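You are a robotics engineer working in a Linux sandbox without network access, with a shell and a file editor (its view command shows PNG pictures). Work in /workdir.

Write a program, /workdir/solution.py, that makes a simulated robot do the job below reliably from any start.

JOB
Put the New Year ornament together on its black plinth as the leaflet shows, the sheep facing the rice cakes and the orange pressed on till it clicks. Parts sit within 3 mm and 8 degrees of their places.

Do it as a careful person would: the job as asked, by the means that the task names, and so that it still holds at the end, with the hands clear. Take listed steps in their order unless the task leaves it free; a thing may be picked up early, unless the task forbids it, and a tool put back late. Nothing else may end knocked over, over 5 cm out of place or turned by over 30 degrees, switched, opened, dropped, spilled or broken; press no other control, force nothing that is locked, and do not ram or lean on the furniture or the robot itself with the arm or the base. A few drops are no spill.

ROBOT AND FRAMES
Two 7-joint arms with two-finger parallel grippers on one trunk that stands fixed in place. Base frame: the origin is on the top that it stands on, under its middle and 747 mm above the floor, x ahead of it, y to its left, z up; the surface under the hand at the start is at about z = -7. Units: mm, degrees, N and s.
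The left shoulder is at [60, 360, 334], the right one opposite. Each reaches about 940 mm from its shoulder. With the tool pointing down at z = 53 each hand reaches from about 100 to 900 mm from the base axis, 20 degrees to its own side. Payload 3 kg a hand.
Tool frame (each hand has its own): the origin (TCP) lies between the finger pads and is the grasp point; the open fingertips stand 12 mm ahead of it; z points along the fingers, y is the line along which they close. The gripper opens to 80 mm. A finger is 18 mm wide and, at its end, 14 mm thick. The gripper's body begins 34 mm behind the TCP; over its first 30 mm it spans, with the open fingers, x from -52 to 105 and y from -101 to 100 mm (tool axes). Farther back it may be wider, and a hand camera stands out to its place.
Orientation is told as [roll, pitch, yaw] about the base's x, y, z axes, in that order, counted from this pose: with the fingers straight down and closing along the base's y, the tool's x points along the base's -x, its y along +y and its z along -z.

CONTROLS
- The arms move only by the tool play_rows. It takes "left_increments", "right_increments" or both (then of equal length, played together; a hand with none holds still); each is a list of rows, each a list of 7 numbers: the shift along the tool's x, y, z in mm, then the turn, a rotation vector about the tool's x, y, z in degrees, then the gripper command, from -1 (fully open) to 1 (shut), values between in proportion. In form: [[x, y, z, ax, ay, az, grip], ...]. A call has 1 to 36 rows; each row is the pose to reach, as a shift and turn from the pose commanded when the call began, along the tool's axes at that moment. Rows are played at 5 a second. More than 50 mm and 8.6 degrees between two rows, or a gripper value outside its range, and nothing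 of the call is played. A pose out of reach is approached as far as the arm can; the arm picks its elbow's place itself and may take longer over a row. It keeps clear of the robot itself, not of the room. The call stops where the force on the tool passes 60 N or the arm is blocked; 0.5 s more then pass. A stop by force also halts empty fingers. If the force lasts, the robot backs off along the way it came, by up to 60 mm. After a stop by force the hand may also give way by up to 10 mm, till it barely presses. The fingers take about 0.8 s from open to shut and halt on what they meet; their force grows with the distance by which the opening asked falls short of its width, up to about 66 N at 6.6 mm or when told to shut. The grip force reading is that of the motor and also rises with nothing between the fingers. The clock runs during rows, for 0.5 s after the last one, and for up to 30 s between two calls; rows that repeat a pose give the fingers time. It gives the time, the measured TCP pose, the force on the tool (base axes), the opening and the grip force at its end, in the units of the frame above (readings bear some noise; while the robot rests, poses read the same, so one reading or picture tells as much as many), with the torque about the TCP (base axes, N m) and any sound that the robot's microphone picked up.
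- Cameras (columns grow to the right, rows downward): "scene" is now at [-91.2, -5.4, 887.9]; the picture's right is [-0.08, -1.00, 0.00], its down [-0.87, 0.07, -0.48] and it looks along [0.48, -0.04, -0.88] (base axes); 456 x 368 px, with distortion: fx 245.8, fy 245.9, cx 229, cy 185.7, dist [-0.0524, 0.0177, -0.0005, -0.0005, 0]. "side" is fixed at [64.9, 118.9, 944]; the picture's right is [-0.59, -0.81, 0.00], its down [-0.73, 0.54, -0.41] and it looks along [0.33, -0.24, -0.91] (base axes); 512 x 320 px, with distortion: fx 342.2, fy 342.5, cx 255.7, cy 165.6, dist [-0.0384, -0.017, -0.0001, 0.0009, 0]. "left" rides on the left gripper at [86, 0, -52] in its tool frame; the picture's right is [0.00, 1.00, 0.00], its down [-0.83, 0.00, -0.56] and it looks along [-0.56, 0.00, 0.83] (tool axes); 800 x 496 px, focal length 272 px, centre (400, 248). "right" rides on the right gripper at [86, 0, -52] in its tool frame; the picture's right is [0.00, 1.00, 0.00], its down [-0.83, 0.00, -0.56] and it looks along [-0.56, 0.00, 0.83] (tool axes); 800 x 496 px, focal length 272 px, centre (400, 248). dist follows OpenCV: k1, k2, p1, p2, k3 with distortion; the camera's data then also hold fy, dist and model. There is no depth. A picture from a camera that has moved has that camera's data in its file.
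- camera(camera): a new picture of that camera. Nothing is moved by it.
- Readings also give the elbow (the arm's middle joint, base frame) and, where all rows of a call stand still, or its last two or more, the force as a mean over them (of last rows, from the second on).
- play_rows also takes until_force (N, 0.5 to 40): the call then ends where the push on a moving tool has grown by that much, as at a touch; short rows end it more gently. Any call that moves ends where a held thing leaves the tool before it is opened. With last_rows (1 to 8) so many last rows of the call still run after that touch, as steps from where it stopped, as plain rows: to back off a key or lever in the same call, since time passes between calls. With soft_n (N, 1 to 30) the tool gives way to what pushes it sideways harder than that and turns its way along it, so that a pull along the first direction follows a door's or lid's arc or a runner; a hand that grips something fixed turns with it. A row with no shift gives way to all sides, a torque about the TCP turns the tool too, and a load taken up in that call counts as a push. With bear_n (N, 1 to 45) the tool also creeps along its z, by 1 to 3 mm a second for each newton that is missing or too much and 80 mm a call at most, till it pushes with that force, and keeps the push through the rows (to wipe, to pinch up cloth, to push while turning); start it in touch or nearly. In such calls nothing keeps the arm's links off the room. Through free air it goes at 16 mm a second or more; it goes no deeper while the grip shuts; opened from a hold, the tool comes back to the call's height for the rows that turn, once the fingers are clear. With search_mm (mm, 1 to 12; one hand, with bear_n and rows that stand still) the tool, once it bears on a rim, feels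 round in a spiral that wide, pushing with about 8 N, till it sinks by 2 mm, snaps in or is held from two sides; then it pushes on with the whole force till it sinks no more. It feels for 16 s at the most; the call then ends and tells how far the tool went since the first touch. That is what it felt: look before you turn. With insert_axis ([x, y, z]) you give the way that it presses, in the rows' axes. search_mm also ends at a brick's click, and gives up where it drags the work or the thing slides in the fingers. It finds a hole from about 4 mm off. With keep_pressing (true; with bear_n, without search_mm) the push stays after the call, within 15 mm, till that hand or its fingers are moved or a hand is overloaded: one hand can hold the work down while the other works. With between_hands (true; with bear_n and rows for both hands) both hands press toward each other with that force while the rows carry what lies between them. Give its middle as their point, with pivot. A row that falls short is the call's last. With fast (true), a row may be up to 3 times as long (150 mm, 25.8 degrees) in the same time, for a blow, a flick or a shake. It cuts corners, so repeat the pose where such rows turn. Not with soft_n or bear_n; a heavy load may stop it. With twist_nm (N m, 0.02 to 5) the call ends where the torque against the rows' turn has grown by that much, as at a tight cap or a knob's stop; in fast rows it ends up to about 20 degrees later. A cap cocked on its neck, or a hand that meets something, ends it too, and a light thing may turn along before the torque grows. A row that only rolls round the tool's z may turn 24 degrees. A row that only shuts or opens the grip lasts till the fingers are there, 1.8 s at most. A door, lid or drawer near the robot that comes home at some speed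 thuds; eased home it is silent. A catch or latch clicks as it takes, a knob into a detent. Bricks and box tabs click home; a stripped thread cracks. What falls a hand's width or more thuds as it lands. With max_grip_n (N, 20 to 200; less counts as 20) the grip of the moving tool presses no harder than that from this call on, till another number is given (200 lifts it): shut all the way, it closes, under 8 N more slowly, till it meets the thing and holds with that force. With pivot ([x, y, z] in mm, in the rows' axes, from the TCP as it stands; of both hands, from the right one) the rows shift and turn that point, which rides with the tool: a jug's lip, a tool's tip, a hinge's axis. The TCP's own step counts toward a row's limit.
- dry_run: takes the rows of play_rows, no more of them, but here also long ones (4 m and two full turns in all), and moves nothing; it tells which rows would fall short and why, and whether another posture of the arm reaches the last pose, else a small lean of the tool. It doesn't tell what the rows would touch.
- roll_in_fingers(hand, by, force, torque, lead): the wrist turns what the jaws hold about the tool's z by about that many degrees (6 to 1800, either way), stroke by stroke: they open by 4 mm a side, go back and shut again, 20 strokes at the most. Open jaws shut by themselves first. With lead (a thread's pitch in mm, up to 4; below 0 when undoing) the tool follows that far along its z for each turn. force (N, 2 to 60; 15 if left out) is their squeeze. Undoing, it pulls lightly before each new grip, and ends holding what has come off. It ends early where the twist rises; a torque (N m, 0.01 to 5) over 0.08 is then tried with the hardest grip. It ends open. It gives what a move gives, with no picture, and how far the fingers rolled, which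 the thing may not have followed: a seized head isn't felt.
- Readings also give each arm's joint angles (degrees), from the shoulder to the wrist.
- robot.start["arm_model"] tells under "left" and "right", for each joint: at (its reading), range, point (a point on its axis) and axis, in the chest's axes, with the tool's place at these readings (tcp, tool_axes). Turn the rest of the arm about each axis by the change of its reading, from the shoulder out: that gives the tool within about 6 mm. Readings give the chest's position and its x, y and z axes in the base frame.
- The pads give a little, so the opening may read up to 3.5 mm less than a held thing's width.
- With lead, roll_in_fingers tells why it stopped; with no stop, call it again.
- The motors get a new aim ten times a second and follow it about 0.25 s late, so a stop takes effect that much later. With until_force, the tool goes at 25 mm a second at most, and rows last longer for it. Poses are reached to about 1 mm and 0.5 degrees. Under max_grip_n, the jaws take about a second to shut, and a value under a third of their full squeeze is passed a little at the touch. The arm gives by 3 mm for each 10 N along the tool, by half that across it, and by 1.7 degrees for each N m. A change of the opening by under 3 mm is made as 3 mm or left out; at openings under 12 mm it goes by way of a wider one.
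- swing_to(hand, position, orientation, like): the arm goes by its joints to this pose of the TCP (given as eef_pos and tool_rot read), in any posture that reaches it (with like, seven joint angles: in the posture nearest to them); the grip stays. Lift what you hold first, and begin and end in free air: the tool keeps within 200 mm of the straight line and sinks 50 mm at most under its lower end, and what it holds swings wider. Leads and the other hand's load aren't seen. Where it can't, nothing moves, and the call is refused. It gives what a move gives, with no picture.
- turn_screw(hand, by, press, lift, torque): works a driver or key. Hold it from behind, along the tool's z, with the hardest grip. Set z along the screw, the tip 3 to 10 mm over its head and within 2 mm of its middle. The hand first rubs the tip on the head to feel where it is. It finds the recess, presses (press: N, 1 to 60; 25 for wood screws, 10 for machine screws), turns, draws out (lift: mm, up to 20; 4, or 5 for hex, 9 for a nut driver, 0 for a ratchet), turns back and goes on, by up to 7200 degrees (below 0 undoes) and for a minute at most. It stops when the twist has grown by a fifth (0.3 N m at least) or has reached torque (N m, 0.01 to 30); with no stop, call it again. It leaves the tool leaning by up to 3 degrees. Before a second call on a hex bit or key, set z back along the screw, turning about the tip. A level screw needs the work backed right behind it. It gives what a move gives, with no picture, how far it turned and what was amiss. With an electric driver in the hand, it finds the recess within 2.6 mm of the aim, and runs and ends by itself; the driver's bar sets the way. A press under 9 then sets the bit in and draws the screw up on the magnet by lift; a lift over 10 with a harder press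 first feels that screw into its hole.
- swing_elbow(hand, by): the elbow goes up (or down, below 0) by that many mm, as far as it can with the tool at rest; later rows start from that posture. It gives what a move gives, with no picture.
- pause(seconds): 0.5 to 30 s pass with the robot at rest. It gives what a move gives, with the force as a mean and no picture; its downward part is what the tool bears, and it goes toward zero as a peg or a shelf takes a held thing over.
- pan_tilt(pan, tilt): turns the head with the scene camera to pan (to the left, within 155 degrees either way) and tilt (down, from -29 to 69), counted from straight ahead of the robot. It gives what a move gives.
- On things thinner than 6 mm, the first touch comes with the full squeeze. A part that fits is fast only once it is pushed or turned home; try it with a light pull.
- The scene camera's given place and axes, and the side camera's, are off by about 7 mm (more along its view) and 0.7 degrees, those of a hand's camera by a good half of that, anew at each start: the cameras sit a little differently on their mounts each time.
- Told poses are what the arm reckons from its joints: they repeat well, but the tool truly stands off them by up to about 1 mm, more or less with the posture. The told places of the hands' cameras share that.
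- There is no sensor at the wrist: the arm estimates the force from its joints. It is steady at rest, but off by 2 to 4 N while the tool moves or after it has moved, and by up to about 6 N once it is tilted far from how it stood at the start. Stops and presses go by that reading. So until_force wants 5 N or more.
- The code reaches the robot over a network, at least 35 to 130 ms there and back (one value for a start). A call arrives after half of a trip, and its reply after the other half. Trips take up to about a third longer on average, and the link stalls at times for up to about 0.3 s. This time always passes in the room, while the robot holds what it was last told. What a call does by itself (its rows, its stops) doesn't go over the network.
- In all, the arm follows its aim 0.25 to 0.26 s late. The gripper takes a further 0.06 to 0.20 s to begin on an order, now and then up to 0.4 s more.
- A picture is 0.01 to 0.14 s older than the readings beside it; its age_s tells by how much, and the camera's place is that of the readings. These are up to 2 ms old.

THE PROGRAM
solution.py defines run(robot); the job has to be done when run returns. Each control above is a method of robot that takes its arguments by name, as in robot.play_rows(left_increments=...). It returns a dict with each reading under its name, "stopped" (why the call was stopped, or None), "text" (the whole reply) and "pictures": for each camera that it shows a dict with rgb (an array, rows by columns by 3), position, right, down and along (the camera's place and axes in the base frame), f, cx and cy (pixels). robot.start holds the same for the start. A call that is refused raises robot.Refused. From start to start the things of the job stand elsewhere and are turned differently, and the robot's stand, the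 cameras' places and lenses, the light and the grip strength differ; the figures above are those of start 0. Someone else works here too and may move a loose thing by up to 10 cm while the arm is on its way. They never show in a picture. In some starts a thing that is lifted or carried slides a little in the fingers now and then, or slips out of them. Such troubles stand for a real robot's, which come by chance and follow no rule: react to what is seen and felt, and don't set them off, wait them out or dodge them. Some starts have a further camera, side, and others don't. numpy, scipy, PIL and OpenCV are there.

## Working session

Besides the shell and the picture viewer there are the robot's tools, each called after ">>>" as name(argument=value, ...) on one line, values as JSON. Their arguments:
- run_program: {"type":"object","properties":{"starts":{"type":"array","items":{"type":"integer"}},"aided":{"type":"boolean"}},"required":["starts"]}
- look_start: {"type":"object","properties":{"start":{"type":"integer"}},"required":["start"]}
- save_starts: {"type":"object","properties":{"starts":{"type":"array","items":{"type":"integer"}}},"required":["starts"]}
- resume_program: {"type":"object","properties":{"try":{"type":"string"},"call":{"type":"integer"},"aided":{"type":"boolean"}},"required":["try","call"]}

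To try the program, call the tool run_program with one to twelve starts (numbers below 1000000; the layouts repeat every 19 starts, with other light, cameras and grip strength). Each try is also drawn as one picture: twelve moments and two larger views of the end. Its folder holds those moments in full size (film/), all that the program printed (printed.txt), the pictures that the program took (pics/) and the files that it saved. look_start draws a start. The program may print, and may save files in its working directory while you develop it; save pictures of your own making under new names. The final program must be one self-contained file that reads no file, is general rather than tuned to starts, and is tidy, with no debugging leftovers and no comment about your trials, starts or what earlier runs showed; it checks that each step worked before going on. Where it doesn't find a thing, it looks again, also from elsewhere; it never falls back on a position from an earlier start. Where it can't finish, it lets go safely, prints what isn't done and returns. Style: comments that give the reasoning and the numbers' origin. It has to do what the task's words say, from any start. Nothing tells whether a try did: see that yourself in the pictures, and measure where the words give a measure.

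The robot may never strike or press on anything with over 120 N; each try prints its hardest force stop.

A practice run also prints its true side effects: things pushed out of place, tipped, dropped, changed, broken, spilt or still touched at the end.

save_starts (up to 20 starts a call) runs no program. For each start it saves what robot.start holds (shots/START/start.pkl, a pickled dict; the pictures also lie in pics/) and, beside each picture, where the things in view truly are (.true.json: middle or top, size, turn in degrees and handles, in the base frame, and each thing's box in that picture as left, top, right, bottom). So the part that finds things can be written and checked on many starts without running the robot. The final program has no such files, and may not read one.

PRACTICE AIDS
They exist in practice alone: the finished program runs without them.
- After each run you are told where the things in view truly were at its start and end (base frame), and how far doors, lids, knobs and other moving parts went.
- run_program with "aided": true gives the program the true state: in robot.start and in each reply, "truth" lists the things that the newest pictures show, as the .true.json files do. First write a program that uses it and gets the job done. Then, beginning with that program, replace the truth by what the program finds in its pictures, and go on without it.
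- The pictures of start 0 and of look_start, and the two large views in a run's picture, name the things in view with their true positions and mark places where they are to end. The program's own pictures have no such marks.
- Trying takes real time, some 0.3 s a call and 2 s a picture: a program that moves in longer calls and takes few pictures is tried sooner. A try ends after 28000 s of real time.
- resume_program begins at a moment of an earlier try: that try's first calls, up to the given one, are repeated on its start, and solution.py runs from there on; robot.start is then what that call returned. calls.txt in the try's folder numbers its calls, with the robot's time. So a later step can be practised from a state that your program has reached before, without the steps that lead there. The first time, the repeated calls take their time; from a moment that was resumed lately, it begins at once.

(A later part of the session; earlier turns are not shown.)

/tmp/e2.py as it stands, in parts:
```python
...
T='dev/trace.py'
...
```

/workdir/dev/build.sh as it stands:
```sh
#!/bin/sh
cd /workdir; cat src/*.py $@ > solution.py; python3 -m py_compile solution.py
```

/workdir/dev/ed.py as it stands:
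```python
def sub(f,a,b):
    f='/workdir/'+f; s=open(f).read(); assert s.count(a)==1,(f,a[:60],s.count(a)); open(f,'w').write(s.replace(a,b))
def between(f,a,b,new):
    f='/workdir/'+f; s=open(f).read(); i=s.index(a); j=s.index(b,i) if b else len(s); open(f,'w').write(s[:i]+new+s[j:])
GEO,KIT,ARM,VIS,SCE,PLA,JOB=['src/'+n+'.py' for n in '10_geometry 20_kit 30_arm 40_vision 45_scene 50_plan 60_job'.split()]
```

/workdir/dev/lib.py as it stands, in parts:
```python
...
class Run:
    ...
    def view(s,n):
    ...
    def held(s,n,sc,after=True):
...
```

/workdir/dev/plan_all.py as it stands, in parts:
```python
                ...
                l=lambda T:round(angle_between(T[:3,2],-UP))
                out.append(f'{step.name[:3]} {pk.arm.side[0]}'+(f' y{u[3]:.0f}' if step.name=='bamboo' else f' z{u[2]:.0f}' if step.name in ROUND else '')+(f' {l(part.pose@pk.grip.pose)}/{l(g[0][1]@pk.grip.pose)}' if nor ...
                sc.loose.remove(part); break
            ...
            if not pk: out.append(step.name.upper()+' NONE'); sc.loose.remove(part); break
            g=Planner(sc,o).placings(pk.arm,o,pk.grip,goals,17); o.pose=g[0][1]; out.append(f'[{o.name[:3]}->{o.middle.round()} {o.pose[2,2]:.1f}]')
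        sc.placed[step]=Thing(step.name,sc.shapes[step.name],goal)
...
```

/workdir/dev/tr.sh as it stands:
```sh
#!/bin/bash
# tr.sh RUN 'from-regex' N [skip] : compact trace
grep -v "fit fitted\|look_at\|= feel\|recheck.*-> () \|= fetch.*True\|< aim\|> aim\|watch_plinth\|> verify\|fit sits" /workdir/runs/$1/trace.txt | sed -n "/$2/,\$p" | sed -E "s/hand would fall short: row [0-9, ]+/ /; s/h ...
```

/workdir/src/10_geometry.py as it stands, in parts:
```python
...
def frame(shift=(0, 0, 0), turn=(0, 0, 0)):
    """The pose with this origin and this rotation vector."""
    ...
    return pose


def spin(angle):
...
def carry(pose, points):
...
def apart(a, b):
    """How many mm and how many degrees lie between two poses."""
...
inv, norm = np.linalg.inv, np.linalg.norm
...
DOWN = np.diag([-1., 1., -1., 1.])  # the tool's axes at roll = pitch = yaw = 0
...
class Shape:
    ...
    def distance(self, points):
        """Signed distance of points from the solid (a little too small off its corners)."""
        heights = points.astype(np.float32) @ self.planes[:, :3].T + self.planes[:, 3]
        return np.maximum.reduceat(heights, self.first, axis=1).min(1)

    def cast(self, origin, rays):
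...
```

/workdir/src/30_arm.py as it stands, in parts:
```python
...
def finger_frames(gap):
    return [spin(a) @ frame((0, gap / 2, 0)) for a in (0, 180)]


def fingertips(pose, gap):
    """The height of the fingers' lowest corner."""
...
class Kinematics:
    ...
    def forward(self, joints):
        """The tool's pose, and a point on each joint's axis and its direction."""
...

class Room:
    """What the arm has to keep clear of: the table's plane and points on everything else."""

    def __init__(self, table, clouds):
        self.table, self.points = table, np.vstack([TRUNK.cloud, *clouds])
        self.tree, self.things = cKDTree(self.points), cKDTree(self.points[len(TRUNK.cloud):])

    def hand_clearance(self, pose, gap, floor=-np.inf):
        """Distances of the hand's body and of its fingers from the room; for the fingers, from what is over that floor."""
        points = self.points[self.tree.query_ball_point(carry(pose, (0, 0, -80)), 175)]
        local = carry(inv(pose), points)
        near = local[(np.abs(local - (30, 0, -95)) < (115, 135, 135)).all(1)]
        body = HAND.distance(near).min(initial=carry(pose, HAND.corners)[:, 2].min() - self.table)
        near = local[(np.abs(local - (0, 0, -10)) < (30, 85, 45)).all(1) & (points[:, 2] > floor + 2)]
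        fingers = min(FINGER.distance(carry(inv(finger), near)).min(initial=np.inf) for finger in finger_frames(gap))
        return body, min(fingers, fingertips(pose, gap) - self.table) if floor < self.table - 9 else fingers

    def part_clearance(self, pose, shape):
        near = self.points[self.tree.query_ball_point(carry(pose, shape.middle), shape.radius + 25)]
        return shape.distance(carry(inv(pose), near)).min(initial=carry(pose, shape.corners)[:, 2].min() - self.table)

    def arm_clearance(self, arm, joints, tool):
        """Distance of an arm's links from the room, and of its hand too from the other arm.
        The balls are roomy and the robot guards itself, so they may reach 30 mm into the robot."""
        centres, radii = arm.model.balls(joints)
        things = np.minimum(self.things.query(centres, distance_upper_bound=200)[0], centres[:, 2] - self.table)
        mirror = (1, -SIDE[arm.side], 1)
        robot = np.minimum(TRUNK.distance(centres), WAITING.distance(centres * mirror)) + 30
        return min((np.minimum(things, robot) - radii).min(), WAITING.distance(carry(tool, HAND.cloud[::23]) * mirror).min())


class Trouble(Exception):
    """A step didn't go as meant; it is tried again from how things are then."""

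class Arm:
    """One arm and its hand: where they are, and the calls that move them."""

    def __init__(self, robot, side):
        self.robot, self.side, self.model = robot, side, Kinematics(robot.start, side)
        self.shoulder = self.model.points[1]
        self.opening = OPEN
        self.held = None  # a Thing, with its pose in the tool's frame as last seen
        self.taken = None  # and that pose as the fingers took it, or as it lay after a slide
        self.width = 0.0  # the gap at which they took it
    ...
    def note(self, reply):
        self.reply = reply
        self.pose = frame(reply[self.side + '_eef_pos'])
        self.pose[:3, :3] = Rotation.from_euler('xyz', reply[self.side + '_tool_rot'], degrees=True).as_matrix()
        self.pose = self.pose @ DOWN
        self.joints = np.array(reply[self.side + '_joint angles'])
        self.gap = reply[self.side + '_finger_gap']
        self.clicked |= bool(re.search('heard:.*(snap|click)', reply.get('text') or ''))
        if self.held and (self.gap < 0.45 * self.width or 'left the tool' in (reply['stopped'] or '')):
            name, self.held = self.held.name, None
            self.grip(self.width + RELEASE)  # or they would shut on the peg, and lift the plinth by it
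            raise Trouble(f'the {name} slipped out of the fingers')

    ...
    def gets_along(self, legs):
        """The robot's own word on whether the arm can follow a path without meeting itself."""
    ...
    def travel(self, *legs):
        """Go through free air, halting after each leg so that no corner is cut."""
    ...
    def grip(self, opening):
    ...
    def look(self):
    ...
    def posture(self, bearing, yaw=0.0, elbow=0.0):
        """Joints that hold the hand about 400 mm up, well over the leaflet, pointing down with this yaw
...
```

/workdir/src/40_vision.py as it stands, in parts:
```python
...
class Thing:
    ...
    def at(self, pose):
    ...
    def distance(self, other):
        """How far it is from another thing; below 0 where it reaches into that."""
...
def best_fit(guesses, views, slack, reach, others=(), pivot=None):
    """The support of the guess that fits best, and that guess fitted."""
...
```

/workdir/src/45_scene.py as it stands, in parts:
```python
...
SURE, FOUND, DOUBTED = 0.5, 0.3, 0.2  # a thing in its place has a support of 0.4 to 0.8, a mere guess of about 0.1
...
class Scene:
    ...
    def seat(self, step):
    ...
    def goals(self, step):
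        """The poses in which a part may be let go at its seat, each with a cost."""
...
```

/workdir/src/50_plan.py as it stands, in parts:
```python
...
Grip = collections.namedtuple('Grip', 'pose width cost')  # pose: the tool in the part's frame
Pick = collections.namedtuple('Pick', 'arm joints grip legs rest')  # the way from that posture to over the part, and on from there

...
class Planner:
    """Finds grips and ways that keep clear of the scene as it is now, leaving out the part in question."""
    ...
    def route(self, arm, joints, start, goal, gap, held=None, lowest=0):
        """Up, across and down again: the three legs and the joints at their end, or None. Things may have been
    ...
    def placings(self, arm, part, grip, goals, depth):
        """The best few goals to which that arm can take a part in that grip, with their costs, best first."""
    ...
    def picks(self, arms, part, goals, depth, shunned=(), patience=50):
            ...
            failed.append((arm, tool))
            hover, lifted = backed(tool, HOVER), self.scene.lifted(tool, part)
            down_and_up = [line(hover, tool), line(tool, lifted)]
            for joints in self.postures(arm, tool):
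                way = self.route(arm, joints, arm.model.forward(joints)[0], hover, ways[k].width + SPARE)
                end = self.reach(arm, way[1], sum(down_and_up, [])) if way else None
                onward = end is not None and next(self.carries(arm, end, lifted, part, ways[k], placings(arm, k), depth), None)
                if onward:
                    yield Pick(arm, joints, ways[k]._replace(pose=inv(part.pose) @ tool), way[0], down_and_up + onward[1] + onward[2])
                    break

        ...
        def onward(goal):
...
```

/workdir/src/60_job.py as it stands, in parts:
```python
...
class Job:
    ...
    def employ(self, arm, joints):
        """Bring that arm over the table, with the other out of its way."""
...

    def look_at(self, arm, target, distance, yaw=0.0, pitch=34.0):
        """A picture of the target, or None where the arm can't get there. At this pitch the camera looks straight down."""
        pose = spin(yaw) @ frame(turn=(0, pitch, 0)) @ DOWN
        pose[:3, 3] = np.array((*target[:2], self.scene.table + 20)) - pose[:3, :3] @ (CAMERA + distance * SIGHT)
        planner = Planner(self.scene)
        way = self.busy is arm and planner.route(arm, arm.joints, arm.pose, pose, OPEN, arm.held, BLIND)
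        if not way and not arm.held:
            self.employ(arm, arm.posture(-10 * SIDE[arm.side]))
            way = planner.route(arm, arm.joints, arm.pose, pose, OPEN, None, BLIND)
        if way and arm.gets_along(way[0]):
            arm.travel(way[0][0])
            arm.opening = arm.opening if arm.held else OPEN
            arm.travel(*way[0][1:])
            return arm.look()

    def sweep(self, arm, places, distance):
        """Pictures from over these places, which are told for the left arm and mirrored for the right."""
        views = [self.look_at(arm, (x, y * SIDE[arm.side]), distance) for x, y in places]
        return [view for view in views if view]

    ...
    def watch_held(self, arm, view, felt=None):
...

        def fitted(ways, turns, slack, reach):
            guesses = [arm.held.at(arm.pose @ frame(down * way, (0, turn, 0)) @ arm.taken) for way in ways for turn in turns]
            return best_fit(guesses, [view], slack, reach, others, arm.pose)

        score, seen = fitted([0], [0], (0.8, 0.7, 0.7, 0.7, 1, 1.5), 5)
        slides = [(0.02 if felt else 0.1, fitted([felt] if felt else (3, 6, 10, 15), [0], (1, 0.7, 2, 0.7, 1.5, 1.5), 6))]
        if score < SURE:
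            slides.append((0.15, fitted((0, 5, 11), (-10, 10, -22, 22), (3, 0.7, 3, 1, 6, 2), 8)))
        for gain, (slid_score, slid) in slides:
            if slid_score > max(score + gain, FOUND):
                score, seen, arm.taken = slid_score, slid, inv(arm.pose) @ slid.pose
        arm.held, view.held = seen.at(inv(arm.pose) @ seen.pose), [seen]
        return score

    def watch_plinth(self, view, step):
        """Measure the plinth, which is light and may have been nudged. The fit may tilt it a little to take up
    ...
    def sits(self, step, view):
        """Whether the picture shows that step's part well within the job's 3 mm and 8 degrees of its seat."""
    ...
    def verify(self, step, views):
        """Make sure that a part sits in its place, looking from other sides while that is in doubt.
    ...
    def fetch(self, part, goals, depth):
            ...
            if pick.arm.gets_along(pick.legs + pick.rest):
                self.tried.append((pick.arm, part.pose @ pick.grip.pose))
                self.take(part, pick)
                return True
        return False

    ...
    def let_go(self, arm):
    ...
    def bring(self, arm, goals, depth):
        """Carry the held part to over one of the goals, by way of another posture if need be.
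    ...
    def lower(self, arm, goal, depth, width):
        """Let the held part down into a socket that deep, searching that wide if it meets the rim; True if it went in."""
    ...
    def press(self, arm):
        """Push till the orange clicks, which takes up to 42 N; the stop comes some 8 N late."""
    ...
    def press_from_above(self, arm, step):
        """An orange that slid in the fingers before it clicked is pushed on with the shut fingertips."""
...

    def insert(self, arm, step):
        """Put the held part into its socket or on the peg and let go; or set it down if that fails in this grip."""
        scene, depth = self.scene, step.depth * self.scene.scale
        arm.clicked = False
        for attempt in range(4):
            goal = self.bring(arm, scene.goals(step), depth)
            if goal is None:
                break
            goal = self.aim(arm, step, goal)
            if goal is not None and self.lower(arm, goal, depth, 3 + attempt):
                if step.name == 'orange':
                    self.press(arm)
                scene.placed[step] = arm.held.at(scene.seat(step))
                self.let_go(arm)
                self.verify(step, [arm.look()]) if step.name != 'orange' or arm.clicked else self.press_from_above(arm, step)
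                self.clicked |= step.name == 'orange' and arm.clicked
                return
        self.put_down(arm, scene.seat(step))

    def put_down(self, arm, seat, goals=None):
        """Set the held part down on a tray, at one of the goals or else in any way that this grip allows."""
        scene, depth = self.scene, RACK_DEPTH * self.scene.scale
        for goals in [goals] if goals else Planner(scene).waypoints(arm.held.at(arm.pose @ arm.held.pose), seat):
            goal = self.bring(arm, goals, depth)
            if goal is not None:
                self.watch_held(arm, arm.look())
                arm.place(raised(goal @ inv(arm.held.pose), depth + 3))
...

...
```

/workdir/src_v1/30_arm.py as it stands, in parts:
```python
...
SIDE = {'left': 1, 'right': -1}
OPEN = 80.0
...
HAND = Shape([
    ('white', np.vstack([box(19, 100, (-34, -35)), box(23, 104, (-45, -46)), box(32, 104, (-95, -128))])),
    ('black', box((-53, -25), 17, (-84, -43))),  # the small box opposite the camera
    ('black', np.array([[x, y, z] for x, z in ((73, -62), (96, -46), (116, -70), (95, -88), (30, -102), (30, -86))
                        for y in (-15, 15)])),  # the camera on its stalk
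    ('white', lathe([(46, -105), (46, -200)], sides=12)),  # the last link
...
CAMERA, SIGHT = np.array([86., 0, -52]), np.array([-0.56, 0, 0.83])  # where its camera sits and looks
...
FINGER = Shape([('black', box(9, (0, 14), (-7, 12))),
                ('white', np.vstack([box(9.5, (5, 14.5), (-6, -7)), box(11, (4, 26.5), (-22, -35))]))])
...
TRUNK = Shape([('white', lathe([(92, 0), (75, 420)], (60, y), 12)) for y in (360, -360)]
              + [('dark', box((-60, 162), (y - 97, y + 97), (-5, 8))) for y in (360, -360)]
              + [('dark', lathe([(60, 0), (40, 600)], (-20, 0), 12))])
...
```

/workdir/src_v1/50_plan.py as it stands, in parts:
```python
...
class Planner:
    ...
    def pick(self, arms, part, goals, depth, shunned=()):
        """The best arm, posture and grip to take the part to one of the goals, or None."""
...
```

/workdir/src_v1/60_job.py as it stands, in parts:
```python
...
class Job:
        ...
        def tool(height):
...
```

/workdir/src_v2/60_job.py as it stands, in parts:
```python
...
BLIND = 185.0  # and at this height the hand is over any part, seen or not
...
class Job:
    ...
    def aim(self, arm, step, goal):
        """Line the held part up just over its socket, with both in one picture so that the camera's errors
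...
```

```bash
cd /workdir; cat > /tmp/e4.py <<'EOF'
exec(open('/workdir/dev/ed.py').read())
sub(ARM,'''class Arm:
''','''class Slip(Trouble):
    """A part has left the fingers."""


class Arm:
''')
sub(ARM,"raise Trouble(f'the {name} slipped out","raise Slip(f'the {name} slipped out")
sub(PLA,"Pick = collections.namedtuple('Pick', 'arm joints grip legs rest')  # the way from that posture to over the part, and on from there",
"# A way to fetch a part: the posture to begin in, where the tool grips, the legs to over the part, and the rest of the way.\nPick = collections.namedtuple('Pick', 'arm joints grip tool legs rest')")
sub(PLA,"yield Pick(arm, joints, ways[k]._replace(pose=inv(part.pose) @ tool), way[0], down_and_up + onward[1] + onward[2])",
"yield Pick(arm, joints, ways[k], tool, way[0], down_and_up + onward[1] + onward[2])")
sub(JOB,'''                self.tried.append((pick.arm, part.pose @ pick.grip.pose))
''','''                self.tried.append((pick.arm, pick.tool))
                part.pose = pick.tool @ inv(pick.grip.pose)  # a round part's yaw is whatever suits the grip
''')
between(JOB,"        def fitted(ways","        arm.held, view.held = seen",'''        def fitted(ways, turns, slack, reach):
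            guesses = [arm.held.at(arm.pose @ frame(down * way, turn) @ arm.taken) for way in ways for turn in turns]
            return best_fit(guesses, [view], slack, reach, others, arm.pose)

        straight = [(0, 0, 0)]
        score, seen = fitted([0], straight, (0.8, 0.7, 0.7, 0.7, 1, 1.5), 5)
        slides = [(0.02 if felt else 0.1, fitted([felt] if felt else (3, 6, 10, 15), straight, (1, 0.7, 2, 0.7, 1.5, 1.5), 6))]
        if arm.held.name in ('bamboo', 'orange'):  # the pads don't square these
            slides.append((0.06, fitted([0], [(tilt, 0, 0) for tilt in (-4, 4, -11, 11)], (0.8, 0.7, 0.7, 3, 1, 1.5), 5)))
        if score < SURE:
            slides.append((0.15, fitted((0, 5, 11), [(0, turn, 0) for turn in (-10, 10, -22, 22)], (3, 0.7, 3, 1, 6, 2), 8)))
        for gain, (slid_score, slid) in slides:
            if slid_score > max(score + gain, FOUND):
                score, seen, arm.taken = slid_score, slid, inv(arm.pose) @ slid.pose
''')
between(JOB,"    def insert(","    def put_down(",'''    def insert(self, arm, step):
        """Put the held part into its socket or on the peg and let go; or set it down if that fails in this grip."""
        scene, part, depth = self.scene, arm.held, step.depth * self.scene.scale
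        arm.clicked = False
        for attempt in range(4):
            goal = self.bring(arm, scene.goals(step), depth)
            if goal is None:
                break
            try:
                goal = self.aim(arm, step, goal)
                if goal is None or not self.lower(arm, goal, depth, 3 + attempt):
                    continue
                if step.name == 'orange':
                    self.press(arm)
            except Slip as slip:  # from right over its place, it may well have dropped into it
                print(slip)
            scene.placed[step] = part.at(scene.seat(step))
            self.let_go(arm)
            if step.name == 'orange':
                if not arm.clicked and self.sits(step, arm.look()):
                    self.press_from_above(arm, step)
                self.clicked = arm.clicked
            return self.verify(step, [arm.look()])
        self.put_down(arm, scene.seat(step))

''')
between(JOB,"    def look_at(","    def sweep(",'''    def look_at(self, arm, target, distance, yaw=0.0, pitch=34.0):
        """A picture of the target, from farther off if need be, or None where the arm can't get there.
        At this pitch the camera looks straight down."""
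        planner, pose = Planner(self.scene), spin(yaw) @ frame(turn=(0, pitch, 0)) @ DOWN
        fresh = arm.posture(-10 * SIDE[arm.side])
        starts = [(arm.joints, arm.pose)] * (self.busy is arm) + [(fresh, arm.model.forward(fresh)[0])] * (not arm.held)
        for way_off, (joints, start) in itertools.product((distance, distance + 100), starts):
            pose[:3, 3] = np.array((*target[:2], self.scene.table + 20)) - pose[:3, :3] @ (CAMERA + way_off * SIGHT)
            way = planner.route(arm, joints, start, pose, OPEN, arm.held, BLIND)
            if way and joints is fresh:
                self.employ(arm, fresh)
            if way and apart(arm.pose, start)[0] < 10 and arm.gets_along(way[0]):
                arm.travel(way[0][0])
                arm.opening = arm.opening if arm.held else OPEN
                arm.travel(*way[0][1:])
                return arm.look()

''')
s=open('/workdir/dev/plan_all.py').read()
s=s.replace("l(part.pose@pk.grip.pose)","l(pk.tool)").replace("g=Planner(sc,o).placings(pk.arm,o,pk.grip,goals,17)","o.pose=pk.tool@inv(pk.grip.pose); g=Planner(sc,o).placings(pk.arm,o,pk.grip,goals,17)")
open('/workdir/dev/plan_all.py','w').write(s)
EOF
python /tmp/e4.py; export OMP_NUM_THREADS=1 OPENBLAS_NUM_THREADS=1; (timeout 500 python dev/plan_all.py 1 > /tmp/o1 2>&1 &) ; timeout 300 python -m cProfile -s cumtime dev/plan_all.py 0 | head -50 | cut -c1-150
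```

```text
0 scr r; bam l y-120; bam r y-60 15/15; lar r z19 15/15; sma l z13; ora r z14; sig l 15/15; she r 15/20 z30 tip14 c2.8 42
         5004466 function calls (4963140 primitive calls) in 42.506 seconds

   Ordered by: cumulative time

   ncalls  tottime  percall  cumtime  percall filename:lineno(function)
    385/1    0.004    0.000   42.508   42.508 {built-in method builtins.exec}
        1    0.005    0.005   42.508   42.508 plan_all.py:1(<module>)
 12729/90    0.002    0.000   39.954    0.444 {built-in method builtins.next}
       16    0.067    0.004   39.953    2.497 50_plan.py:139(picks)
     3613    0.107    0.000   38.472    0.011 50_plan.py:56(stance_cost)
    10287   15.296    0.001   37.864    0.004 30_arm.py:134(hand_clearance)
11980/11335    0.008    0.000   21.134    0.002 {built-in method builtins.sorted}
      285    0.002    0.000   21.126    0.074 50_plan.py:114(placings)
      568    0.021    0.000   21.121    0.037 50_plan.py:116(rated)
      277    0.001    0.000   19.925    0.072 50_plan.py:143(<lambda>)
    36475    2.903    0.000   16.327    0.000 10_geometry.py:145(distance)
    57579    9.439    0.000    9.439    0.000 {method 'reduceat' of 'numpy.ufunc' objects}
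   193106    7.961    0.000    7.961    0.000 {method 'reduce' of 'numpy.ufunc' objects}
   112125    0.050    0.000    4.092    0.000 {method 'min' of 'numpy.ndarray' objects}
   112373    0.031    0.000    4.043    0.000 _methods.py:45(_amin)
    31701    0.012    0.000    3.839    0.000 _methods.py:66(_all)
    20574    0.015    0.000    3.836    0.000 {method 'all' of 'numpy.ndarray' objects}
88967/75731    0.034    0.000    2.109    0.000 {built-in method builtins.min}
    30861    0.047    0.000    1.885    0.000 30_arm.py:141(<genexpr>)
    88708    1.730    0.000    1.750    0.000 10_geometry.py:37(carry)
        7    0.351    0.050    1.399    0.200 50_plan.py:13(grips)
   110110    0.738    0.000    0.954    0.000 10_geometry.py:16(frame)
        8    0.000    0.000    0.910    0.114 50_plan.py:47(__init__)
       56    0.002    0.000    0.908    0.016 __init__.py:1(<module>)
       13    0.001    0.000    0.816    0.063 functools.py:1009(__get__)
       13    0.058    0.004    0.815    0.063 10_geometry.py:162(cloud)
       40    0.002    0.000    0.798    0.020 50_plan.py:85(route)
    15002    0.069    0.000    0.676    0.000 30_arm.py:32(finger_frames)
      291    0.003    0.000    0.611    0.002 _arraysetops_impl.py:145(unique)
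    52144    0.288    0.000    0.610    0.000 _linalg.py:557(inv)
      291    0.037    0.000    0.598    0.002 _arraysetops_impl.py:348(_unique1d)
      261    0.540    0.002    0.540    0.002 {method 'argsort' of 'numpy.ndarray' objects}
     8635    0.006    0.000    0.465    0.000 {built-in method builtins.any}
    11608    0.015    0.000    0.457    0.000 50_plan.py:67(<genexpr>)
    10552    0.030    0.000    0.442    0.000 40_vision.py:38(cast)
    35836    0.017    0.000    0.437    0.000 10_geometry.py:24(spin)
      106    0.002    0.000    0.399    0.004 50_plan.py:70(clear)
       16    0.000    0.000    0.390    0.024 50_plan.py:125(carries)
    469/5    0.002    0.000    0.313    0.063 <frozen importlib._bootstrap>:1349(_find_and_load)
    468/5    0.001    0.000    0.313    0.063 <frozen importlib._bootstrap>:1304(_find_and_load_unlocked)
    448/6    0.001    0.000    0.313    0.052 <frozen importlib._bootstrap>:911(_load_unlocked)
    363/6    0.001    0.000    0.312    0.052 <frozen importlib._bootstrap_external>:1017(exec_module)
  1102/11    0.001    0.000    0.312    0.028 <frozen importlib._bootstrap>:480(_call_with_frames_removed)
        1    0.000    0.000    0.311    0.311 10_geometry.py:1(<module>)
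```

```bash
cd /workdir; cat > /tmp/e5.py <<'EOF'
exec(open('/workdir/dev/ed.py').read())
sub(GEO,'''        heights = points.astype(np.float32) @ self.planes[:, :3].T + self.planes[:, 3]
        return np.maximum.reduceat(heights, self.first, axis=1).min(1)
''','''        heights = self.planes[:, :3] @ points.T.astype(np.float32) + self.planes[:, 3:]
        return np.min([piece.max(0) for piece in np.split(heights, self.first[1:])], 0)
''')
between(ARM,"class Room:","    def arm_clearance",'''class Room:
    """What the arm has to keep clear of: the table's plane and points on everything else."""

    def __init__(self, table, clouds):
        self.table, self.things = table, cKDTree(np.vstack([np.zeros((0, 3)), *clouds]))
        self.points = np.asfortranarray(np.vstack([TRUNK.cloud, *clouds]), np.float32)

    def near(self, pose, middle, half):
        """The points in a box that rides with a pose, in that pose's frame."""
        back = inv(pose @ frame(middle)).astype(np.float32)
        local = back[:3, :3] @ self.points.T + back[:3, 3:]
        return local[:, (np.abs(local) < np.float32(half)[:, None]).all(0)].T + middle

    def hand_clearance(self, pose, gap, floor=-np.inf):
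        """Distances of the hand's body and of its fingers from the room; for the fingers, from what is over that floor."""
        near = self.near(pose, (30, 0, -95), (115, 135, 135))
        body = HAND.distance(near[near[:, 2] < -8]).min(initial=carry(pose, HAND.corners)[:, 2].min() - self.table)
        x, y, z = near.T
        near = near[(np.abs(x) < 35) & (np.abs(y) < gap / 2 + 50) & (z > -55) & (near @ pose[2, :3] + pose[2, 3] > floor + 2)]
        fingers = min(FINGER.distance(near * (1, side, 1) - (0, gap / 2, 0)).min(initial=np.inf) for side in (1, -1))
        return body, min(fingers, fingertips(pose, gap) - self.table) if floor < self.table - 9 else fingers

    def part_clearance(self, pose, shape):
        near = self.near(pose, shape.middle, np.ptp(shape.corners, axis=0) / 2 + 25)
        return shape.distance(near).min(initial=carry(pose, shape.corners)[:, 2].min() - self.table)

''')
sub(ARM,'''    return [spin(a) @ frame((0, gap / 2, 0)) for a in (0, 180)]''','''    return [frame((0, gap / 2, 0)), frame((0, -gap / 2, 0), (0, 0, 180))]''')
EOF
python /tmp/e5.py; export OMP_NUM_THREADS=1 OPENBLAS_NUM_THREADS=1; cat /tmp/o1; timeout 300 python -m cProfile -s tottime dev/plan_all.py 0 | head -22 | cut -c1-150
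```

```text
0 scr r; bam l y-120; bam r y-60 15/15; lar r z19 15/15; sma l z13; ora r z14; sig l 15/15; she r 15/20 z30 tip14 c2.8 10
         5723324 function calls (5681994 primitive calls) in 9.951 seconds

   Ordered by: internal time

   ncalls  tottime  percall  cumtime  percall filename:lineno(function)
    10651    2.352    0.000    2.647    0.000 30_arm.py:134(near)
    10287    0.976    0.000    5.531    0.001 30_arm.py:140(hand_clearance)
    36474    0.782    0.000    1.807    0.000 10_geometry.py:145(distance)
   292136    0.657    0.000    0.657    0.000 {method 'reduce' of 'numpy.ufunc' objects}
      261    0.600    0.002    0.600    0.002 {method 'argsort' of 'numpy.ndarray' objects}
    70183    0.416    0.000    0.545    0.000 10_geometry.py:16(frame)
    46829    0.362    0.000    0.370    0.000 10_geometry.py:37(carry)
        7    0.342    0.049    1.429    0.204 50_plan.py:13(grips)
    10552    0.194    0.000    0.262    0.000 10_geometry.py:150(cast)
    30861    0.183    0.000    0.737    0.000 30_arm.py:146(<genexpr>)
    36474    0.172    0.000    0.359    0.000 _shape_base_impl.py:749(array_split)
    31569    0.140    0.000    0.305    0.000 _linalg.py:557(inv)
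    55379    0.099    0.000    0.111    0.000 50_plan.py:33(lean_cost)
    73488    0.096    0.000    0.135    0.000 _twodim_base_impl.py:176(eye)
    53257    0.087    0.000    0.154    0.000 _linalg.py:2623(norm)
    15132    0.082    0.000    0.184    0.000 50_plan.py:26(<genexpr>)
```

```bash
cd /workdir; pkill -f plan_all; export OMP_NUM_THREADS=1 OPENBLAS_NUM_THREADS=1; (timeout 560 python dev/plan_all.py 3 4 5 6 8 1 > /tmp/o1 2>&1 &) ; timeout 560 python dev/plan_all.py 2 9 10 12 13 15 16 18 > /tmp/o2 2>&1; cat /tmp/o1 /tmp/o2
```

```text
3 scr r; bam r y-120 15/15; bam l y90 15/15; lar r z21 15/15; sma l z14; ora l z15; sig r 15/15; she r 15/19 z31 tip11 c3.7 9
4 scr r 15/15; bam r y-120; bam r y-150 30/30; lar l z21 15/15; sma r z16 30/30; ora l z14; sig l 15/15; she r 45/45 z30 tip0 c1.8 13
5 scr r; bam r y-120; bam r y-60 15/15; lar l z19 30/30; sma l z14; ora r z15; sig r 15/15; she r 15/20 z31 tip14 c3.1 14
6 scr r; bam r y180 15/15; bam l y-60 15/15; lar r z19 15/15; sma r z13; ora r z14; sig l 15/15; she l 15/20 z28 tip14 c3.1 10
8 scr l; bam l y-120 15/15; bam l y90 15/15; lar l z19 15/15; sma l z13; ora r z14; sig l 15/15; [she->[392. 256.  18.] 1.0]; she r 15/20 z28 tip14 c3.1 74
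1 scr l; bam l y60 30/30; [bam->[380. -20.  14.] 0.0]; [bam->[380. -20.  14.] 0.0]; [bam->[ 320. -224.   44.] 1.0]; bam r y-60 15/15; lar r z21 15/15; sma r z14; [ora->[380. -20.  13.] 0.0]; ora l z15 30/60; sig r 15/15; she r 15/20 z31 tip14 c3.2 76
2 scr r; bam r y-120 15/15; [bam->[284.  40.   9.] 0.0]; [bam->[392.  16.   9.] 0.0]; [bam->[284.  40.   9.] 0.0]; [bam->[284.  40.  32.] 1.0]; bam l y0 15/15; lar l z21 15/15; sma r z17 30/30; ora l z15; sig l 15/15; she l 0/11 z33 tip11 c3.8 71
9 scr l; bam r y-120 15/15; [bam->[368.  64.  35.] 1.0]; bam r y-60 15/15; lar r z21 15/15; sma l z14; ora l z15; sig l 15/15; she l 15/20 z31 tip14 c3.1 48
10 scr r; bam r y180 15/15; bam r y-150 30/30; lar l z22 15/15; sma l z14; ora l z16 30/30; sig r 15/15; [she->[344.  28.  11.] 1.0]; she l 0/14 z28 tip14 c3.8 74
12 scr l; [bam->[ 332. -188.   33.] 1.0]; bam l y180 15/15; bam l y0 15/15; lar r z21 15/15; sma l z14; ora r z15; sig r 15/15; she l 0/11 z29 tip11 c4.0 43
13 scr r; bam r y60 30/30; bam l y-60 15/15; lar r z22 15/15; sma l z14; ora l z15; sig l 15/15; [she->[344. 148.  19.] 1.0]; she r 15/20 z31 tip14 c3.2 80
15 scr r; bam l y-120 15/15; bam l y-60 15/15; lar l z22 15/15; sma l z14; [ora->[ 356. -128.   11.] 1.0]; ora r z15; sig r 15/15; she l 15/20 z31 tip14 c3.0 53
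16 scr l 15/15; bam l y-135 30/30; bam l y-60 15/15; lar l z19 15/15; sma l z13; ora l z14; sig l 15/15; she l 15/20 z28 tip14 c3.1 18
18 scr r 15/15; bam r y-120 15/15; bam r y-60 15/15; lar r z21 15/15; sma l z14; ora r z15; sig r 15/15; she r 15/20 z31 tip14 c2.9 8
```

```bash
cd /workdir; dev/build.sh dev/trace.py; python -c "import ast;ast.parse(open('solution.py').read())"
```

```text
(no output)
```

>>> run_program(starts=[4,5,8,10], aided=true)

```text
start 4: the program ran to its end; ended at 564 s after 385 calls; force stops 1, the hardest at 60 N; side effects: none; picture: runs/012_start4/film.png
truly, at the start (base frame, mm): ornament plinth middle [318.0, 1.0, 47.0], turned 164.0 degrees; large rice cake middle [335.0, 158.0, 14.0], turned -98.0 degrees; small rice cake middle [249.0, -276.0, 12.0], turned -86.0 degrees; gold screen middle [361.0, -331.0, 57.0], turned -86.0 degrees; bamboo decoration middle [298.0, 304.0, 35.0], turned -76.0 degrees; bamboo decoration middle [315.0, -359.0, 41.0], turned -33.0 degrees; greeting sign middle [424.0, 145.0, 33.0], turned -98.0 degrees; clay sheep middle [229.0, -389.0, 22.0], turned 8.0 degrees; wooden orange middle [507.0, 255.0, 9.0], turned 15.0 degrees; ornament leaflet middle [569.0, -64.0, 130.0], turned -101.0 degrees; blue t-shirt middle [544.0, 423.0, 9.0], its own corners (two of the hem, then the upper outer ends) [[667.0, 429.0, 9.0], [657.0, 363.0, 6.0], [563.0, 347.0, 7.0], [587.0, 491.0, 9.0]], the middle of its top edge [668.0, 406.0, 5.0], 27% lying open; yuzu soap middle [742.0, 399.0, 27.0], turned 85.0 degrees; rice cake board middle [383.0, 189.0, 9.0], turned -98.0 degrees
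truly, at the end (base frame, mm): ornament plinth middle [318.0, 2.0, 47.0], turned 164.0 degrees; large rice cake middle [322.0, 13.0, 57.0], turned 141.0 degrees; small rice cake middle [321.0, 13.0, 77.0], turned -47.0 degrees; gold screen middle [303.0, -51.0, 71.0], turned 164.0 degrees; bamboo decoration middle [236.0, -1.0, 54.0], turned -76.0 degrees; bamboo decoration middle [387.0, -43.0, 54.0], turned 165.0 degrees; greeting sign middle [400.0, 18.0, 47.0], turned 164.0 degrees; clay sheep middle [261.0, 57.0, 35.0], turned 165.0 degrees; wooden orange middle [321.0, 12.0, 98.0], turned -72.0 degrees
small cake: the fingers did not get round the small cake
The ornament is together.

start 5: the program ran to its end; ended at 442 s after 338 calls; force stops 0; side effects: none; picture: runs/012_start5/film.png
truly, at the start (base frame, mm): ornament plinth middle [290.0, -69.0, 50.0], turned -36.0 degrees; large rice cake middle [231.0, 174.0, 16.0], turned -75.0 degrees; small rice cake middle [341.0, -281.0, 14.0], turned -73.0 degrees; gold screen middle [467.0, -310.0, 61.0], turned -73.0 degrees; bamboo decoration middle [259.0, 98.0, 38.0], turned -4.0 degrees; bamboo decoration middle [419.0, -360.0, 44.0], turned 95.0 degrees; greeting sign middle [321.0, 198.0, 36.0], turned -75.0 degrees; clay sheep middle [412.0, -305.0, 24.0], turned 22.0 degrees; wooden orange middle [370.0, 302.0, 11.0], turned 77.0 degrees; yuzu soap middle [516.0, 538.0, 12.0], turned -75.0 degrees; ornament leaflet middle [545.0, 35.0, 131.0], turned -75.0 degrees; blue t-shirt middle [325.0, 483.0, 10.0], its own corners (two of the hem, then the upper outer ends) [[435.0, 537.0, 10.0], [452.0, 472.0, 7.0], [372.0, 420.0, 8.0], [337.0, 561.0, 10.0]], the middle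 of its top edge [445.0, 516.0, 6.0], 27% lying open; gold screen board middle [401.0, -309.0, 11.0], turned -73.0 degrees; rice cake board middle [264.0, 223.0, 11.0], turned -75.0 degrees
truly, at the end (base frame, mm): ornament plinth middle [290.0, -69.0, 50.0], turned -36.0 degrees; large rice cake middle [283.0, -79.0, 61.0], turned -129.0 degrees; small rice cake middle [283.0, -79.0, 82.0], turned -128.0 degrees; gold screen middle [321.0, -26.0, 75.0], turned -36.0 degrees; bamboo decoration middle [370.0, -96.0, 58.0], turned 84.0 degrees; bamboo decoration middle [240.0, 0.0, 58.0], turned -35.0 degrees; greeting sign middle [205.0, -55.0, 50.0], turned -36.0 degrees; clay sheep middle [326.0, -144.0, 38.0], turned -37.0 degrees; wooden orange middle [283.0, -78.0, 103.0], turned -38.0 degrees
The ornament is together.

start 8: the program ran to its end; ended at 510 s after 370 calls; force stops 0; side effects: none; picture: runs/012_start8/film.png
truly, at the start (base frame, mm): ornament plinth middle [285.0, 75.0, 42.0], turned -159.0 degrees; large rice cake middle [354.0, 273.0, 10.0], turned -106.0 degrees; small rice cake middle [224.0, -152.0, 8.0], turned -99.0 degrees; gold screen middle [321.0, -231.0, 53.0], turned -99.0 degrees; bamboo decoration middle [433.0, 329.0, 37.0], turned -157.0 degrees; bamboo decoration middle [272.0, -228.0, 37.0], turned 168.0 degrees; greeting sign middle [440.0, 248.0, 29.0], turned -106.0 degrees; clay sheep middle [186.0, -242.0, 18.0], turned 71.0 degrees; wooden orange middle [350.0, 380.0, 10.0], turned 35.0 degrees; ornament leaflet middle [572.0, 70.0, 126.0], turned -104.0 degrees; blue t-shirt middle [603.0, 525.0, 5.0], its own corners (two of the hem, then the upper outer ends) [[725.0, 517.0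, 5.0], [708.0, 453.0, 2.0], [613.0, 447.0, 3.0], [652.0, 587.0, 5.0]], the middle of its top edge [724.0, 494.0, 1.0], 27% lying open; rice cake board middle [405.0, 297.0, 5.0], turned -106.0 degrees
truly, at the end (base frame, mm): ornament plinth middle [285.0, 75.0, 42.0], turned -160.0 degrees; large rice cake middle [281.0, 86.0, 53.0], turned -16.0 degrees; small rice cake middle [281.0, 86.0, 73.0], turned 147.0 degrees; gold screen middle [304.0, 24.0, 66.0], turned -160.0 degrees; bamboo decoration middle [366.0, 79.0, 50.0], turned -161.0 degrees; bamboo decoration middle [220.0, 25.0, 50.0], turned -161.0 degrees; greeting sign middle [341.0, 136.0, 42.0], turned -159.0 degrees; clay sheep middle [205.0, 86.0, 31.0], turned -160.0 degrees; wooden orange middle [281.0, 86.0, 94.0], turned -30.0 degrees
The ornament is together.

start 10: the program ran to its end; ended at 651 s after 430 calls; force stops 0; side effects: none; picture: runs/012_start10/film.png
truly, at the start (base frame, mm): ornament plinth middle [225.0, -92.0, 43.0], turned -77.0 degrees; large rice cake middle [249.0, 115.0, 9.0], turned -66.0 degrees; small rice cake middle [299.0, -319.0, 7.0], turned -53.0 degrees; gold screen middle [430.0, -302.0, 55.0], turned -53.0 degrees; bamboo decoration middle [178.0, 89.0, 32.0], turned -77.0 degrees; bamboo decoration middle [442.0, -402.0, 32.0], turned -80.0 degrees; greeting sign middle [336.0, 154.0, 29.0], turned -66.0 degrees; clay sheep middle [369.0, -347.0, 17.0], turned 68.0 degrees; wooden orange middle [187.0, 197.0, 9.0], turned -166.0 degrees; ornament leaflet middle [542.0, -27.0, 124.0], turned -78.0 degrees; gold screen board middle [366.0, -325.0, 3.0], turned -53.0 degrees
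truly, at the end (base frame, mm): ornament plinth middle [225.0, -92.0, 43.0], turned -77.0 degrees; large rice cake middle [213.0, -95.0, 55.0], turned -100.0 degrees; small rice cake middle [213.0, -95.0, 76.0], turned -66.0 degrees; gold screen middle [281.0, -79.0, 69.0], turned -77.0 degrees; bamboo decoration middle [232.0, -6.0, 52.0], turned -77.0 degrees; bamboo decoration middle [269.0, -168.0, 52.0], turned -79.0 degrees; greeting sign middle [169.0, -25.0, 43.0], turned -77.0 degrees; clay sheep middle [202.0, -174.0, 31.0], turned -77.0 degrees; wooden orange middle [213.0, -95.0, 99.0], turned -92.0 degrees
orange: the right arm did not get through (out of reach)
sheep: the sheep has been moved
All parts are in place, but the orange was not heard to click.
```

```bash
cd /workdir; dev/tr.sh 012_start4 'do small' 30; echo; dev/tr.sh 012_start10 'do orange' 60
```

```text
 221 91 > do small cake
 223 92 play r 1 [ 3.8 0 -13.7 0 0 0 -0.5] {} | pos [315.3, 33.2, 149.1] F [-0.5, -0.5, -0.7] gap 61.9 0.0 | ['stops so far: 1, the hardest at 60 N']
 224 92 play r 6 [ 99.8 -37 -196.3 -0.1 -15.5 0 -0.5] {} | pos [362.1, 1.1, 363.9] F [-2.3, 0.1, 1.1] gap 61.9 0.1 | ['stops so far: 1, the hardest at 60 N']
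 227 92 > take small cake[ 249.2 -276.2 3.7 0 -0.1 10.7] Pick(left [ 70 -30 0 137 0 73 81.] grip[ 1.8 0 15.3 0 0 15 0 ] w41.6)
 228 92 play l 10 [ -23.5 -272.5 258.9 0 15 0.1 -0.4] {} | pos [267.8, -272.3, 149.1] F [0.6, -1.1, -0.1] gap 55.9 0.0 | ['stops so far: 1, the hardest at 60 N']
 230 92 play l 2 [-16.7 -0.3 60.1 0.1 0.1 0 -0.4] {} | pos [268.4, -273.0, 87.4] F [-0.7, -1.7, 0.2] gap 55.9 0.2 | ['stops so far: 1, the hardest at 60 N']
 231 92 settle small cake (view52) 0.75 [ 0.79 0.73 -0.42 0.01 0.07 0.5 ]
 232 92 play l 3 [-1.4 1.4 40.8 0 0.2 -0.5 -0.4] {} | pos [259.4, -273.2, 47.5] F [0.3, -0.7, 0.5] gap 55.9 0.2 | ['stops so far: 1, the hardest at 60 N']
 233 92 play l 10 [ 0 -0.3 30 0 -0.3 0 -0.4] uf8.0 | pos [252.6, -274.6, 20.3] F [0.6, -0.3, 3.6] gap 56.1 0.1 | ['stops so far: 1, the hardest at 60 N']
 234 92 play l 2 [0 0 0 0 0 0 1.] {} | pos [251.4, -274.5, 20.3] F [-1.1, 1.2, 4.0] gap 0.0 39.2 | ['stops so far: 1, the hardest at 60 N']
 235 92 play l 2 [ 0 0 0 0 0 0 0.7] {} | pos [251.4, -274.5, 20.8] F [-0.5, -1.0, -0.1] gap 11.0 0.2 | ['stops so far: 1, the hardest at 60 N']
 236 92 play l 5 [ 0 0 -70 0 0 0 0.7] {} | pos [269.1, -271.3, 86.6] F [-0.5, -1.3, -1.3] gap 11.0 0.1 | ['stops so far: 1, the hardest at 60 N']
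 236 92 ! take the fingers did not get round the small cake
 236 92 ! fetch the fingers did not get round the small cake
 236 92 > look_round
 238 92 play l 2 [ 15.8 -0.1 -60.7 0 0 0 0.7] {} | pos [269.8, -271.3, 148.8] F [-1.1, -0.8, -0.2] gap 11.0 0.0 | ['stops so far: 1, the hardest at 60 N']
 239 92 play l 9 [-125.6 169.3 -256.4 -0.1 -14.6 0 0.7] {} | pos [420.4, -70.2, 363.4] F [-0.3, 0.3, -0.4] gap 11.0 0.0 | ['stops so far: 1, the hardest at 60 N']
 242 92 play l 14 [ 133.5 -502.3 182.8 -0.1 34 -0.3 -1 ] {} | pos [311.5, -212.0, 225.1] F [-0.8, -1.4, 0.1] gap 80.0 0.1 | ['stops so far: 1, the hardest at 60 N']
 245 92 play l 3 [ 1.3 -119.3 -1.7 0.2 0.2 0.1 -1 ] {} | pos [312.6, -330.5, 226.8] F [-0.5, -1.8, 0.2] gap 80.0 0.1 | ['stops so far: 1, the hardest at 60 N']
 248 92 play l 4 [ 98.1 59.7 -54.4 0 0.1 0.3 -1 ] {} | pos [261.8, -271.0, 327.0] F [0.2, -2.5, 0.4] gap 80.0 0.0 | ['stops so far: 1, the hardest at 60 N']
 249 92 = recheck (view53, view54, view55) -> (screen tray[ 298.8 -316.7 -0.9 0.8 -0.6 -86.6], sheep[ 232 -389.2 3.6 0 0.1 10.9]) 
 249 94 = find tray map -> (0.67, tray[ 305.6 -341 -3.3 -0.1 0.3 95.4]) 
 249 95 = find small cake map -> (0.73, small cake[ 317.6 -367.7 2.7 0.1 0.1 -2 ]) 
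 249 98 = find sheep map -> (0.43, sheep[ 240.6 -414.4 4.4 0.1 0.1 10.1]) 
 251 103 play l 7 [-108.5 202.2 -120.7 -0.2 -34.3 0 -1 ] {} | pos [420.4, -67.7, 364.9] F [-0.3, -0.1, -1.1] gap 80.0 0.1 | ['stops so far: 1, the hardest at 60 N']
 254 103 > take small cake[ 317.6 -367.7 2.7 0.1 0.1 -2 ] Pick(right [-26 -30 30 137 0 73 0.] grip[ 2.3 0 17.2 0 0 15 0 ] w41.6)
 255 103 play r 7 [104.1 33.9 239.6 -14.8 11.9 0.3 -0.4] {} | pos [338.5, -369.3, 148.5] F [0.3, 0.6, 1.9] gap 55.9 0.1 | ['stops so far: 1, the hardest at 60 N']
 257 103 play r 2 [-15.3 0.5 59.1 0.1 0.3 -0.1 -0.4] {} | pos [338.6, -368.6, 87.5] F [-2.2, 1.0, 1.9] gap 55.9 0.1 | ['stops so far: 1, the hardest at 60 N']
 258 103 settle small cake (view57) 0.87 [-0.26 -0.76 0.13 -0.02 -0.01 -0.74]
 259 103 play r 3 [ 0.5 -0.9 40.1 -0.2 -0.3 0.6 -0.4] {} | pos [326.7, -369.2, 49.1] F [0.2, -0.4, 1.9] gap 55.9 0.0 | ['stops so far: 1, the hardest at 60 N']

 263 53 > do orange
 267 58 dry left (row 19: the arm would meet the other arm; short by 7.0 mm and 0.0 degrees; no clear posture reaches the last pose from here; it does with the tool turned by [-7.0, 
 270 63 > take orange[187 197.5 -1.8 0.1 0.2 124.5] Pick(right [ 74 -30 0 137 0 73 -50.] grip[ -1.3 0 16.8 0 0 -15 0 ] w30.0)
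 274 63 settle orange (view63) 0.75 [ 0.14 0.46 -0.29 0 -0.01 -1.33]
 276 63 play r 10 [ 0.1 -0.7 29 -0.3 0.1 0.2 -0.1] uf8.0 | pos [188.0, 196.3, 15.5] F [2.5, 3.9, -0.9] gap 43.9 0.0 | 
 277 63 play r 2 [ 0 0 0 0 0 0 1.] {} | pos [188.1, 196.5, 15.5] F [2.4, 2.9, -1.7] gap 27.8 39.0 | 
 279 63 = watch_held right view64 -> 0.48 [ -1.15 -0.05 17.33 -0.02 -0.01 -14.94 0 ]
 279 63 > insert right orange
 284 64 = bring right [24] -> [213.2 -95.7 85.6 12.5 0 0 0 ] 
 285 64 = watch_held right view66 -> 0.39 [ -1.5 -0.03 22.74 -0.01 -0.01 -14.36 0 ]
 288 64 = watch_held right view67 -> 0.36 [ -1.74 0.15 22.61 -0.01 0 -14 0 ]
 291 66 > lower right [213.1 -94.7 85.7 12.7 0 0 0 ] 10.01 3
 292 66 play r 8 [ 4.2 0.1 14.3 0 0.1 0.2 1 ] uf8.0 | pos [214.6, -94.6, 118.5] F [1.3, 2.1, -0.9] gap 27.6 38.9 | TOUCH 
 293 66 = watch_held right view68 -> 0.34 [ -1.44 -0.24 22.8 -0.03 -0.05 -14.13 0 ]
 294 66 play r 2 [ 0 0 0 0 0 0 1.] {'bear_n': 10, 'search_mm': 3} | pos [213.6, -94.6, 109.6] F [1.4, 3.9, 2.9] gap 27.6 38.9 | it sank and bears again, or is held from two ['the right tool went since
 294 66 < lower -> True 
 294 66 > press right
 295 66 play r 11 [ 4.9 0.1 19.4 0 0 0 1 ] uf22 | pos [213.7, -94.6, 109.6] F [0.7, 3.6, 0.6] gap 27.6 38.6 | TOUCH 
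 296 66 play r 11 [ 4.9 0 19.4 0 0 0 1 ] uf40 | pos [215.3, -94.1, 100.6] F [-1.1, -4.5, 32.9] gap 27.8 39.1 | 
 297 66 play r 2 [ 0 0 0 0 0 0 0.] {} | pos [215.5, -94.2, 100.6] F [0.8, 1.7, -1.6] gap 38.9 0.1 | 
 298 66 ! insert the right arm did not get through (out of reach)
 298 66 > do sign
 298 66 > look_round
 313 67 > take sign[336.2 154.4 -2.1 0.3 0 -65.4] Pick(right [ 65 -30 0 137 0 73 -50.] grip[ -1.8 0 59.8 180 0 -15 0 ] w6.0)
 317 67 settle sign (view73) 0.88 [ 0.92 2.24 0.07 -0.04 0 -0.52]
 319 67 play r 10 [-0.2 0.3 29.2 0.1 -0.2 0.1 0.5] uf8.0 | pos [337.1, 156.4, 58.2] F [0.9, 1.9, -0.8] gap 19.9 0.0 | 
 320 67 play r 2 [0 0 0 0 0 0 1.] {} | pos [337.2, 156.3, 58.9] F [1.4, 2.5, 0.1] gap 5.3 39.1 | 
 322 67 = watch_held right view74 -> 0.81 [ -2.52 -0.23 60.72 179.96 -0.02 -14.65 0 ]
 322 67 > insert right sign
 327 67 = bring right ((0, [168.7 -24.7 11.6 102.7 0 0 0 ])) -> [168.7 -24.7 11.6 102.7 0 0 0 ] 
 328 67 = watch_held right view76 -> 0.58 [ -2.63 -0.31 60.89 179.7 0.02 -14.64 0 ]
 332 67 = watch_held right view77 -> 0.67 [ -2.45 -0.18 60.7 179.93 0.01 -14.65 0 ]
 335 68 > lower right [169 -24.5 12 102.7 0 0 0 ] 12.01 3
 336 68 play r 9 [-3.9 0 16.1 0.1 0 -0.1 1 ] uf8.0 | pos [168.3, -22.3, 72.7] F [1.5, -0.9, 4.5] gap 5.3 38.9 | 
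 336 68 < lower -> True 
 337 68 play r 2 [ 0 0 0 0 0 0 0.6] {} | pos [168.3, -22.3, 72.6] F [1.7, 0.6, -1.0] gap 16.3 0.1 | 
 339 68 = sits sign view78 -> True 
 339 68 > do sheep
 339 73 = fetch sheep[ 370.5 -344 -2.3 0 0.2 67.7] ((0, [ 203.4 -177.1 12 102.7 0 0 0 ]), (1.80, [ 203.8 -177.1 13.5 102.7 -37.9 167.8 0 ]), (2.10, [ 203.7 -177.1 14 102.7 -37.2 164.8 0 ]), (2.40, [ 2
 345 116 > take sheep[ 370.5 -344 -2.3 0 0.2 67.7] Pick(left [ 66 -30 0 137 0 73 -46.] grip[ 2 0 23 180 0 0 0.] w21.9)
 347 116 = recheck (view79) -> (sheep[ 370.5 -344 -2.3 0 0.2 67.7]) 
 347 116 ! take the sheep has been moved
 347 116 ! fetch the sheep has been moved
 347 116 > look_round
 360 117 = find sheep map -> (0.57, sheep[ 374.6 -348.7 -2.2 -0.2 0.1 68.6]) 
 360 122 = fetch sheep[ 374.6 -348.7 -2.2 -0.2 0.1 68.6] ((0, [ 203.4 -177.1 12 102.7 0 0 0 ]), (1.80, [ 203.8 -177.1 13.5 102.7 -37.9 167.8 0 ]), (2.10, [ 203.7 -177.1 14 102.7 -37.2 164.8 0 ]), (2.4
 364 165 > take sheep[ 374.6 -348.7 -2.2 -0.2 0.1 68.6] Pick(right [ 9 -30 0 137 0 73 -60.] grip[ 2 0 23 0 0 15 -0.] w21.9)
 368 165 settle sheep (view84) 0.56 [0 0.21 0.11 0 0.03 0.36]
 370 165 play r 11 [ 0 0.7 30.1 -0.1 0 0.2 0.1] uf8.0 | pos [375.4, -346.1, 21.6] F [2.1, 3.0, 0.0] gap 36.0 0.1 | 
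 371 165 play r 2 [ 0 0 0 0 0 0 1.] {} | pos [375.4, -346.0, 21.5] F [2.2, 3.2, 0.4] gap 22.1 39.1 | 
 373 166 = watch_held right view85 -> 0.46 [ 2.78 0.09 39.92 0.14 0.44 15.71 0 ]
 373 166 > put_down right [ 203.4 -177.1 12 102.7 0 0 0 ] [18]
 378 166 = bring right [18] -> [ 298.5 126.4 -1.6 -137.3 0 0 0 ] 
 379 166 = watch_held right view87 -> 0.48 [ 2.87 -0.01 40.27 0.03 0.47 15.89 0 ]
 382 166 > lower right [ 298.5 126.4 -1.6 -137.3 0 0 0 ] 18.02 4
 383 166 play r 12 [-6.4 -0.4 22.6 -0.2 -0.3 0 1 ] uf8.0 | pos [301.2, 128.6, 42.1] F [-0.6, 3.1, 0.2] gap 20.6 38.8 | TOUCH 
 384 166 = watch_held right view88 -> 0.51 [ 2.67 -0.03 40.34 -0.35 0.5 16.17 0 ]
 385 166 play r 4 [-1.7 -0.1 6.1 0 0 0 1 ] uf18 | pos [301.1, 128.7, 42.0] F [-2.8, -0.9, 14.9] gap 20.6 39.1 | 
 385 166 < lower -> True 
 386 166 play r 2 [ 0 0 0 0 0 0 0.2] {} | pos [301.1, 128.6, 41.9] F [0.9, 2.3, -0.4] gap 31.7 0.1 | 
```

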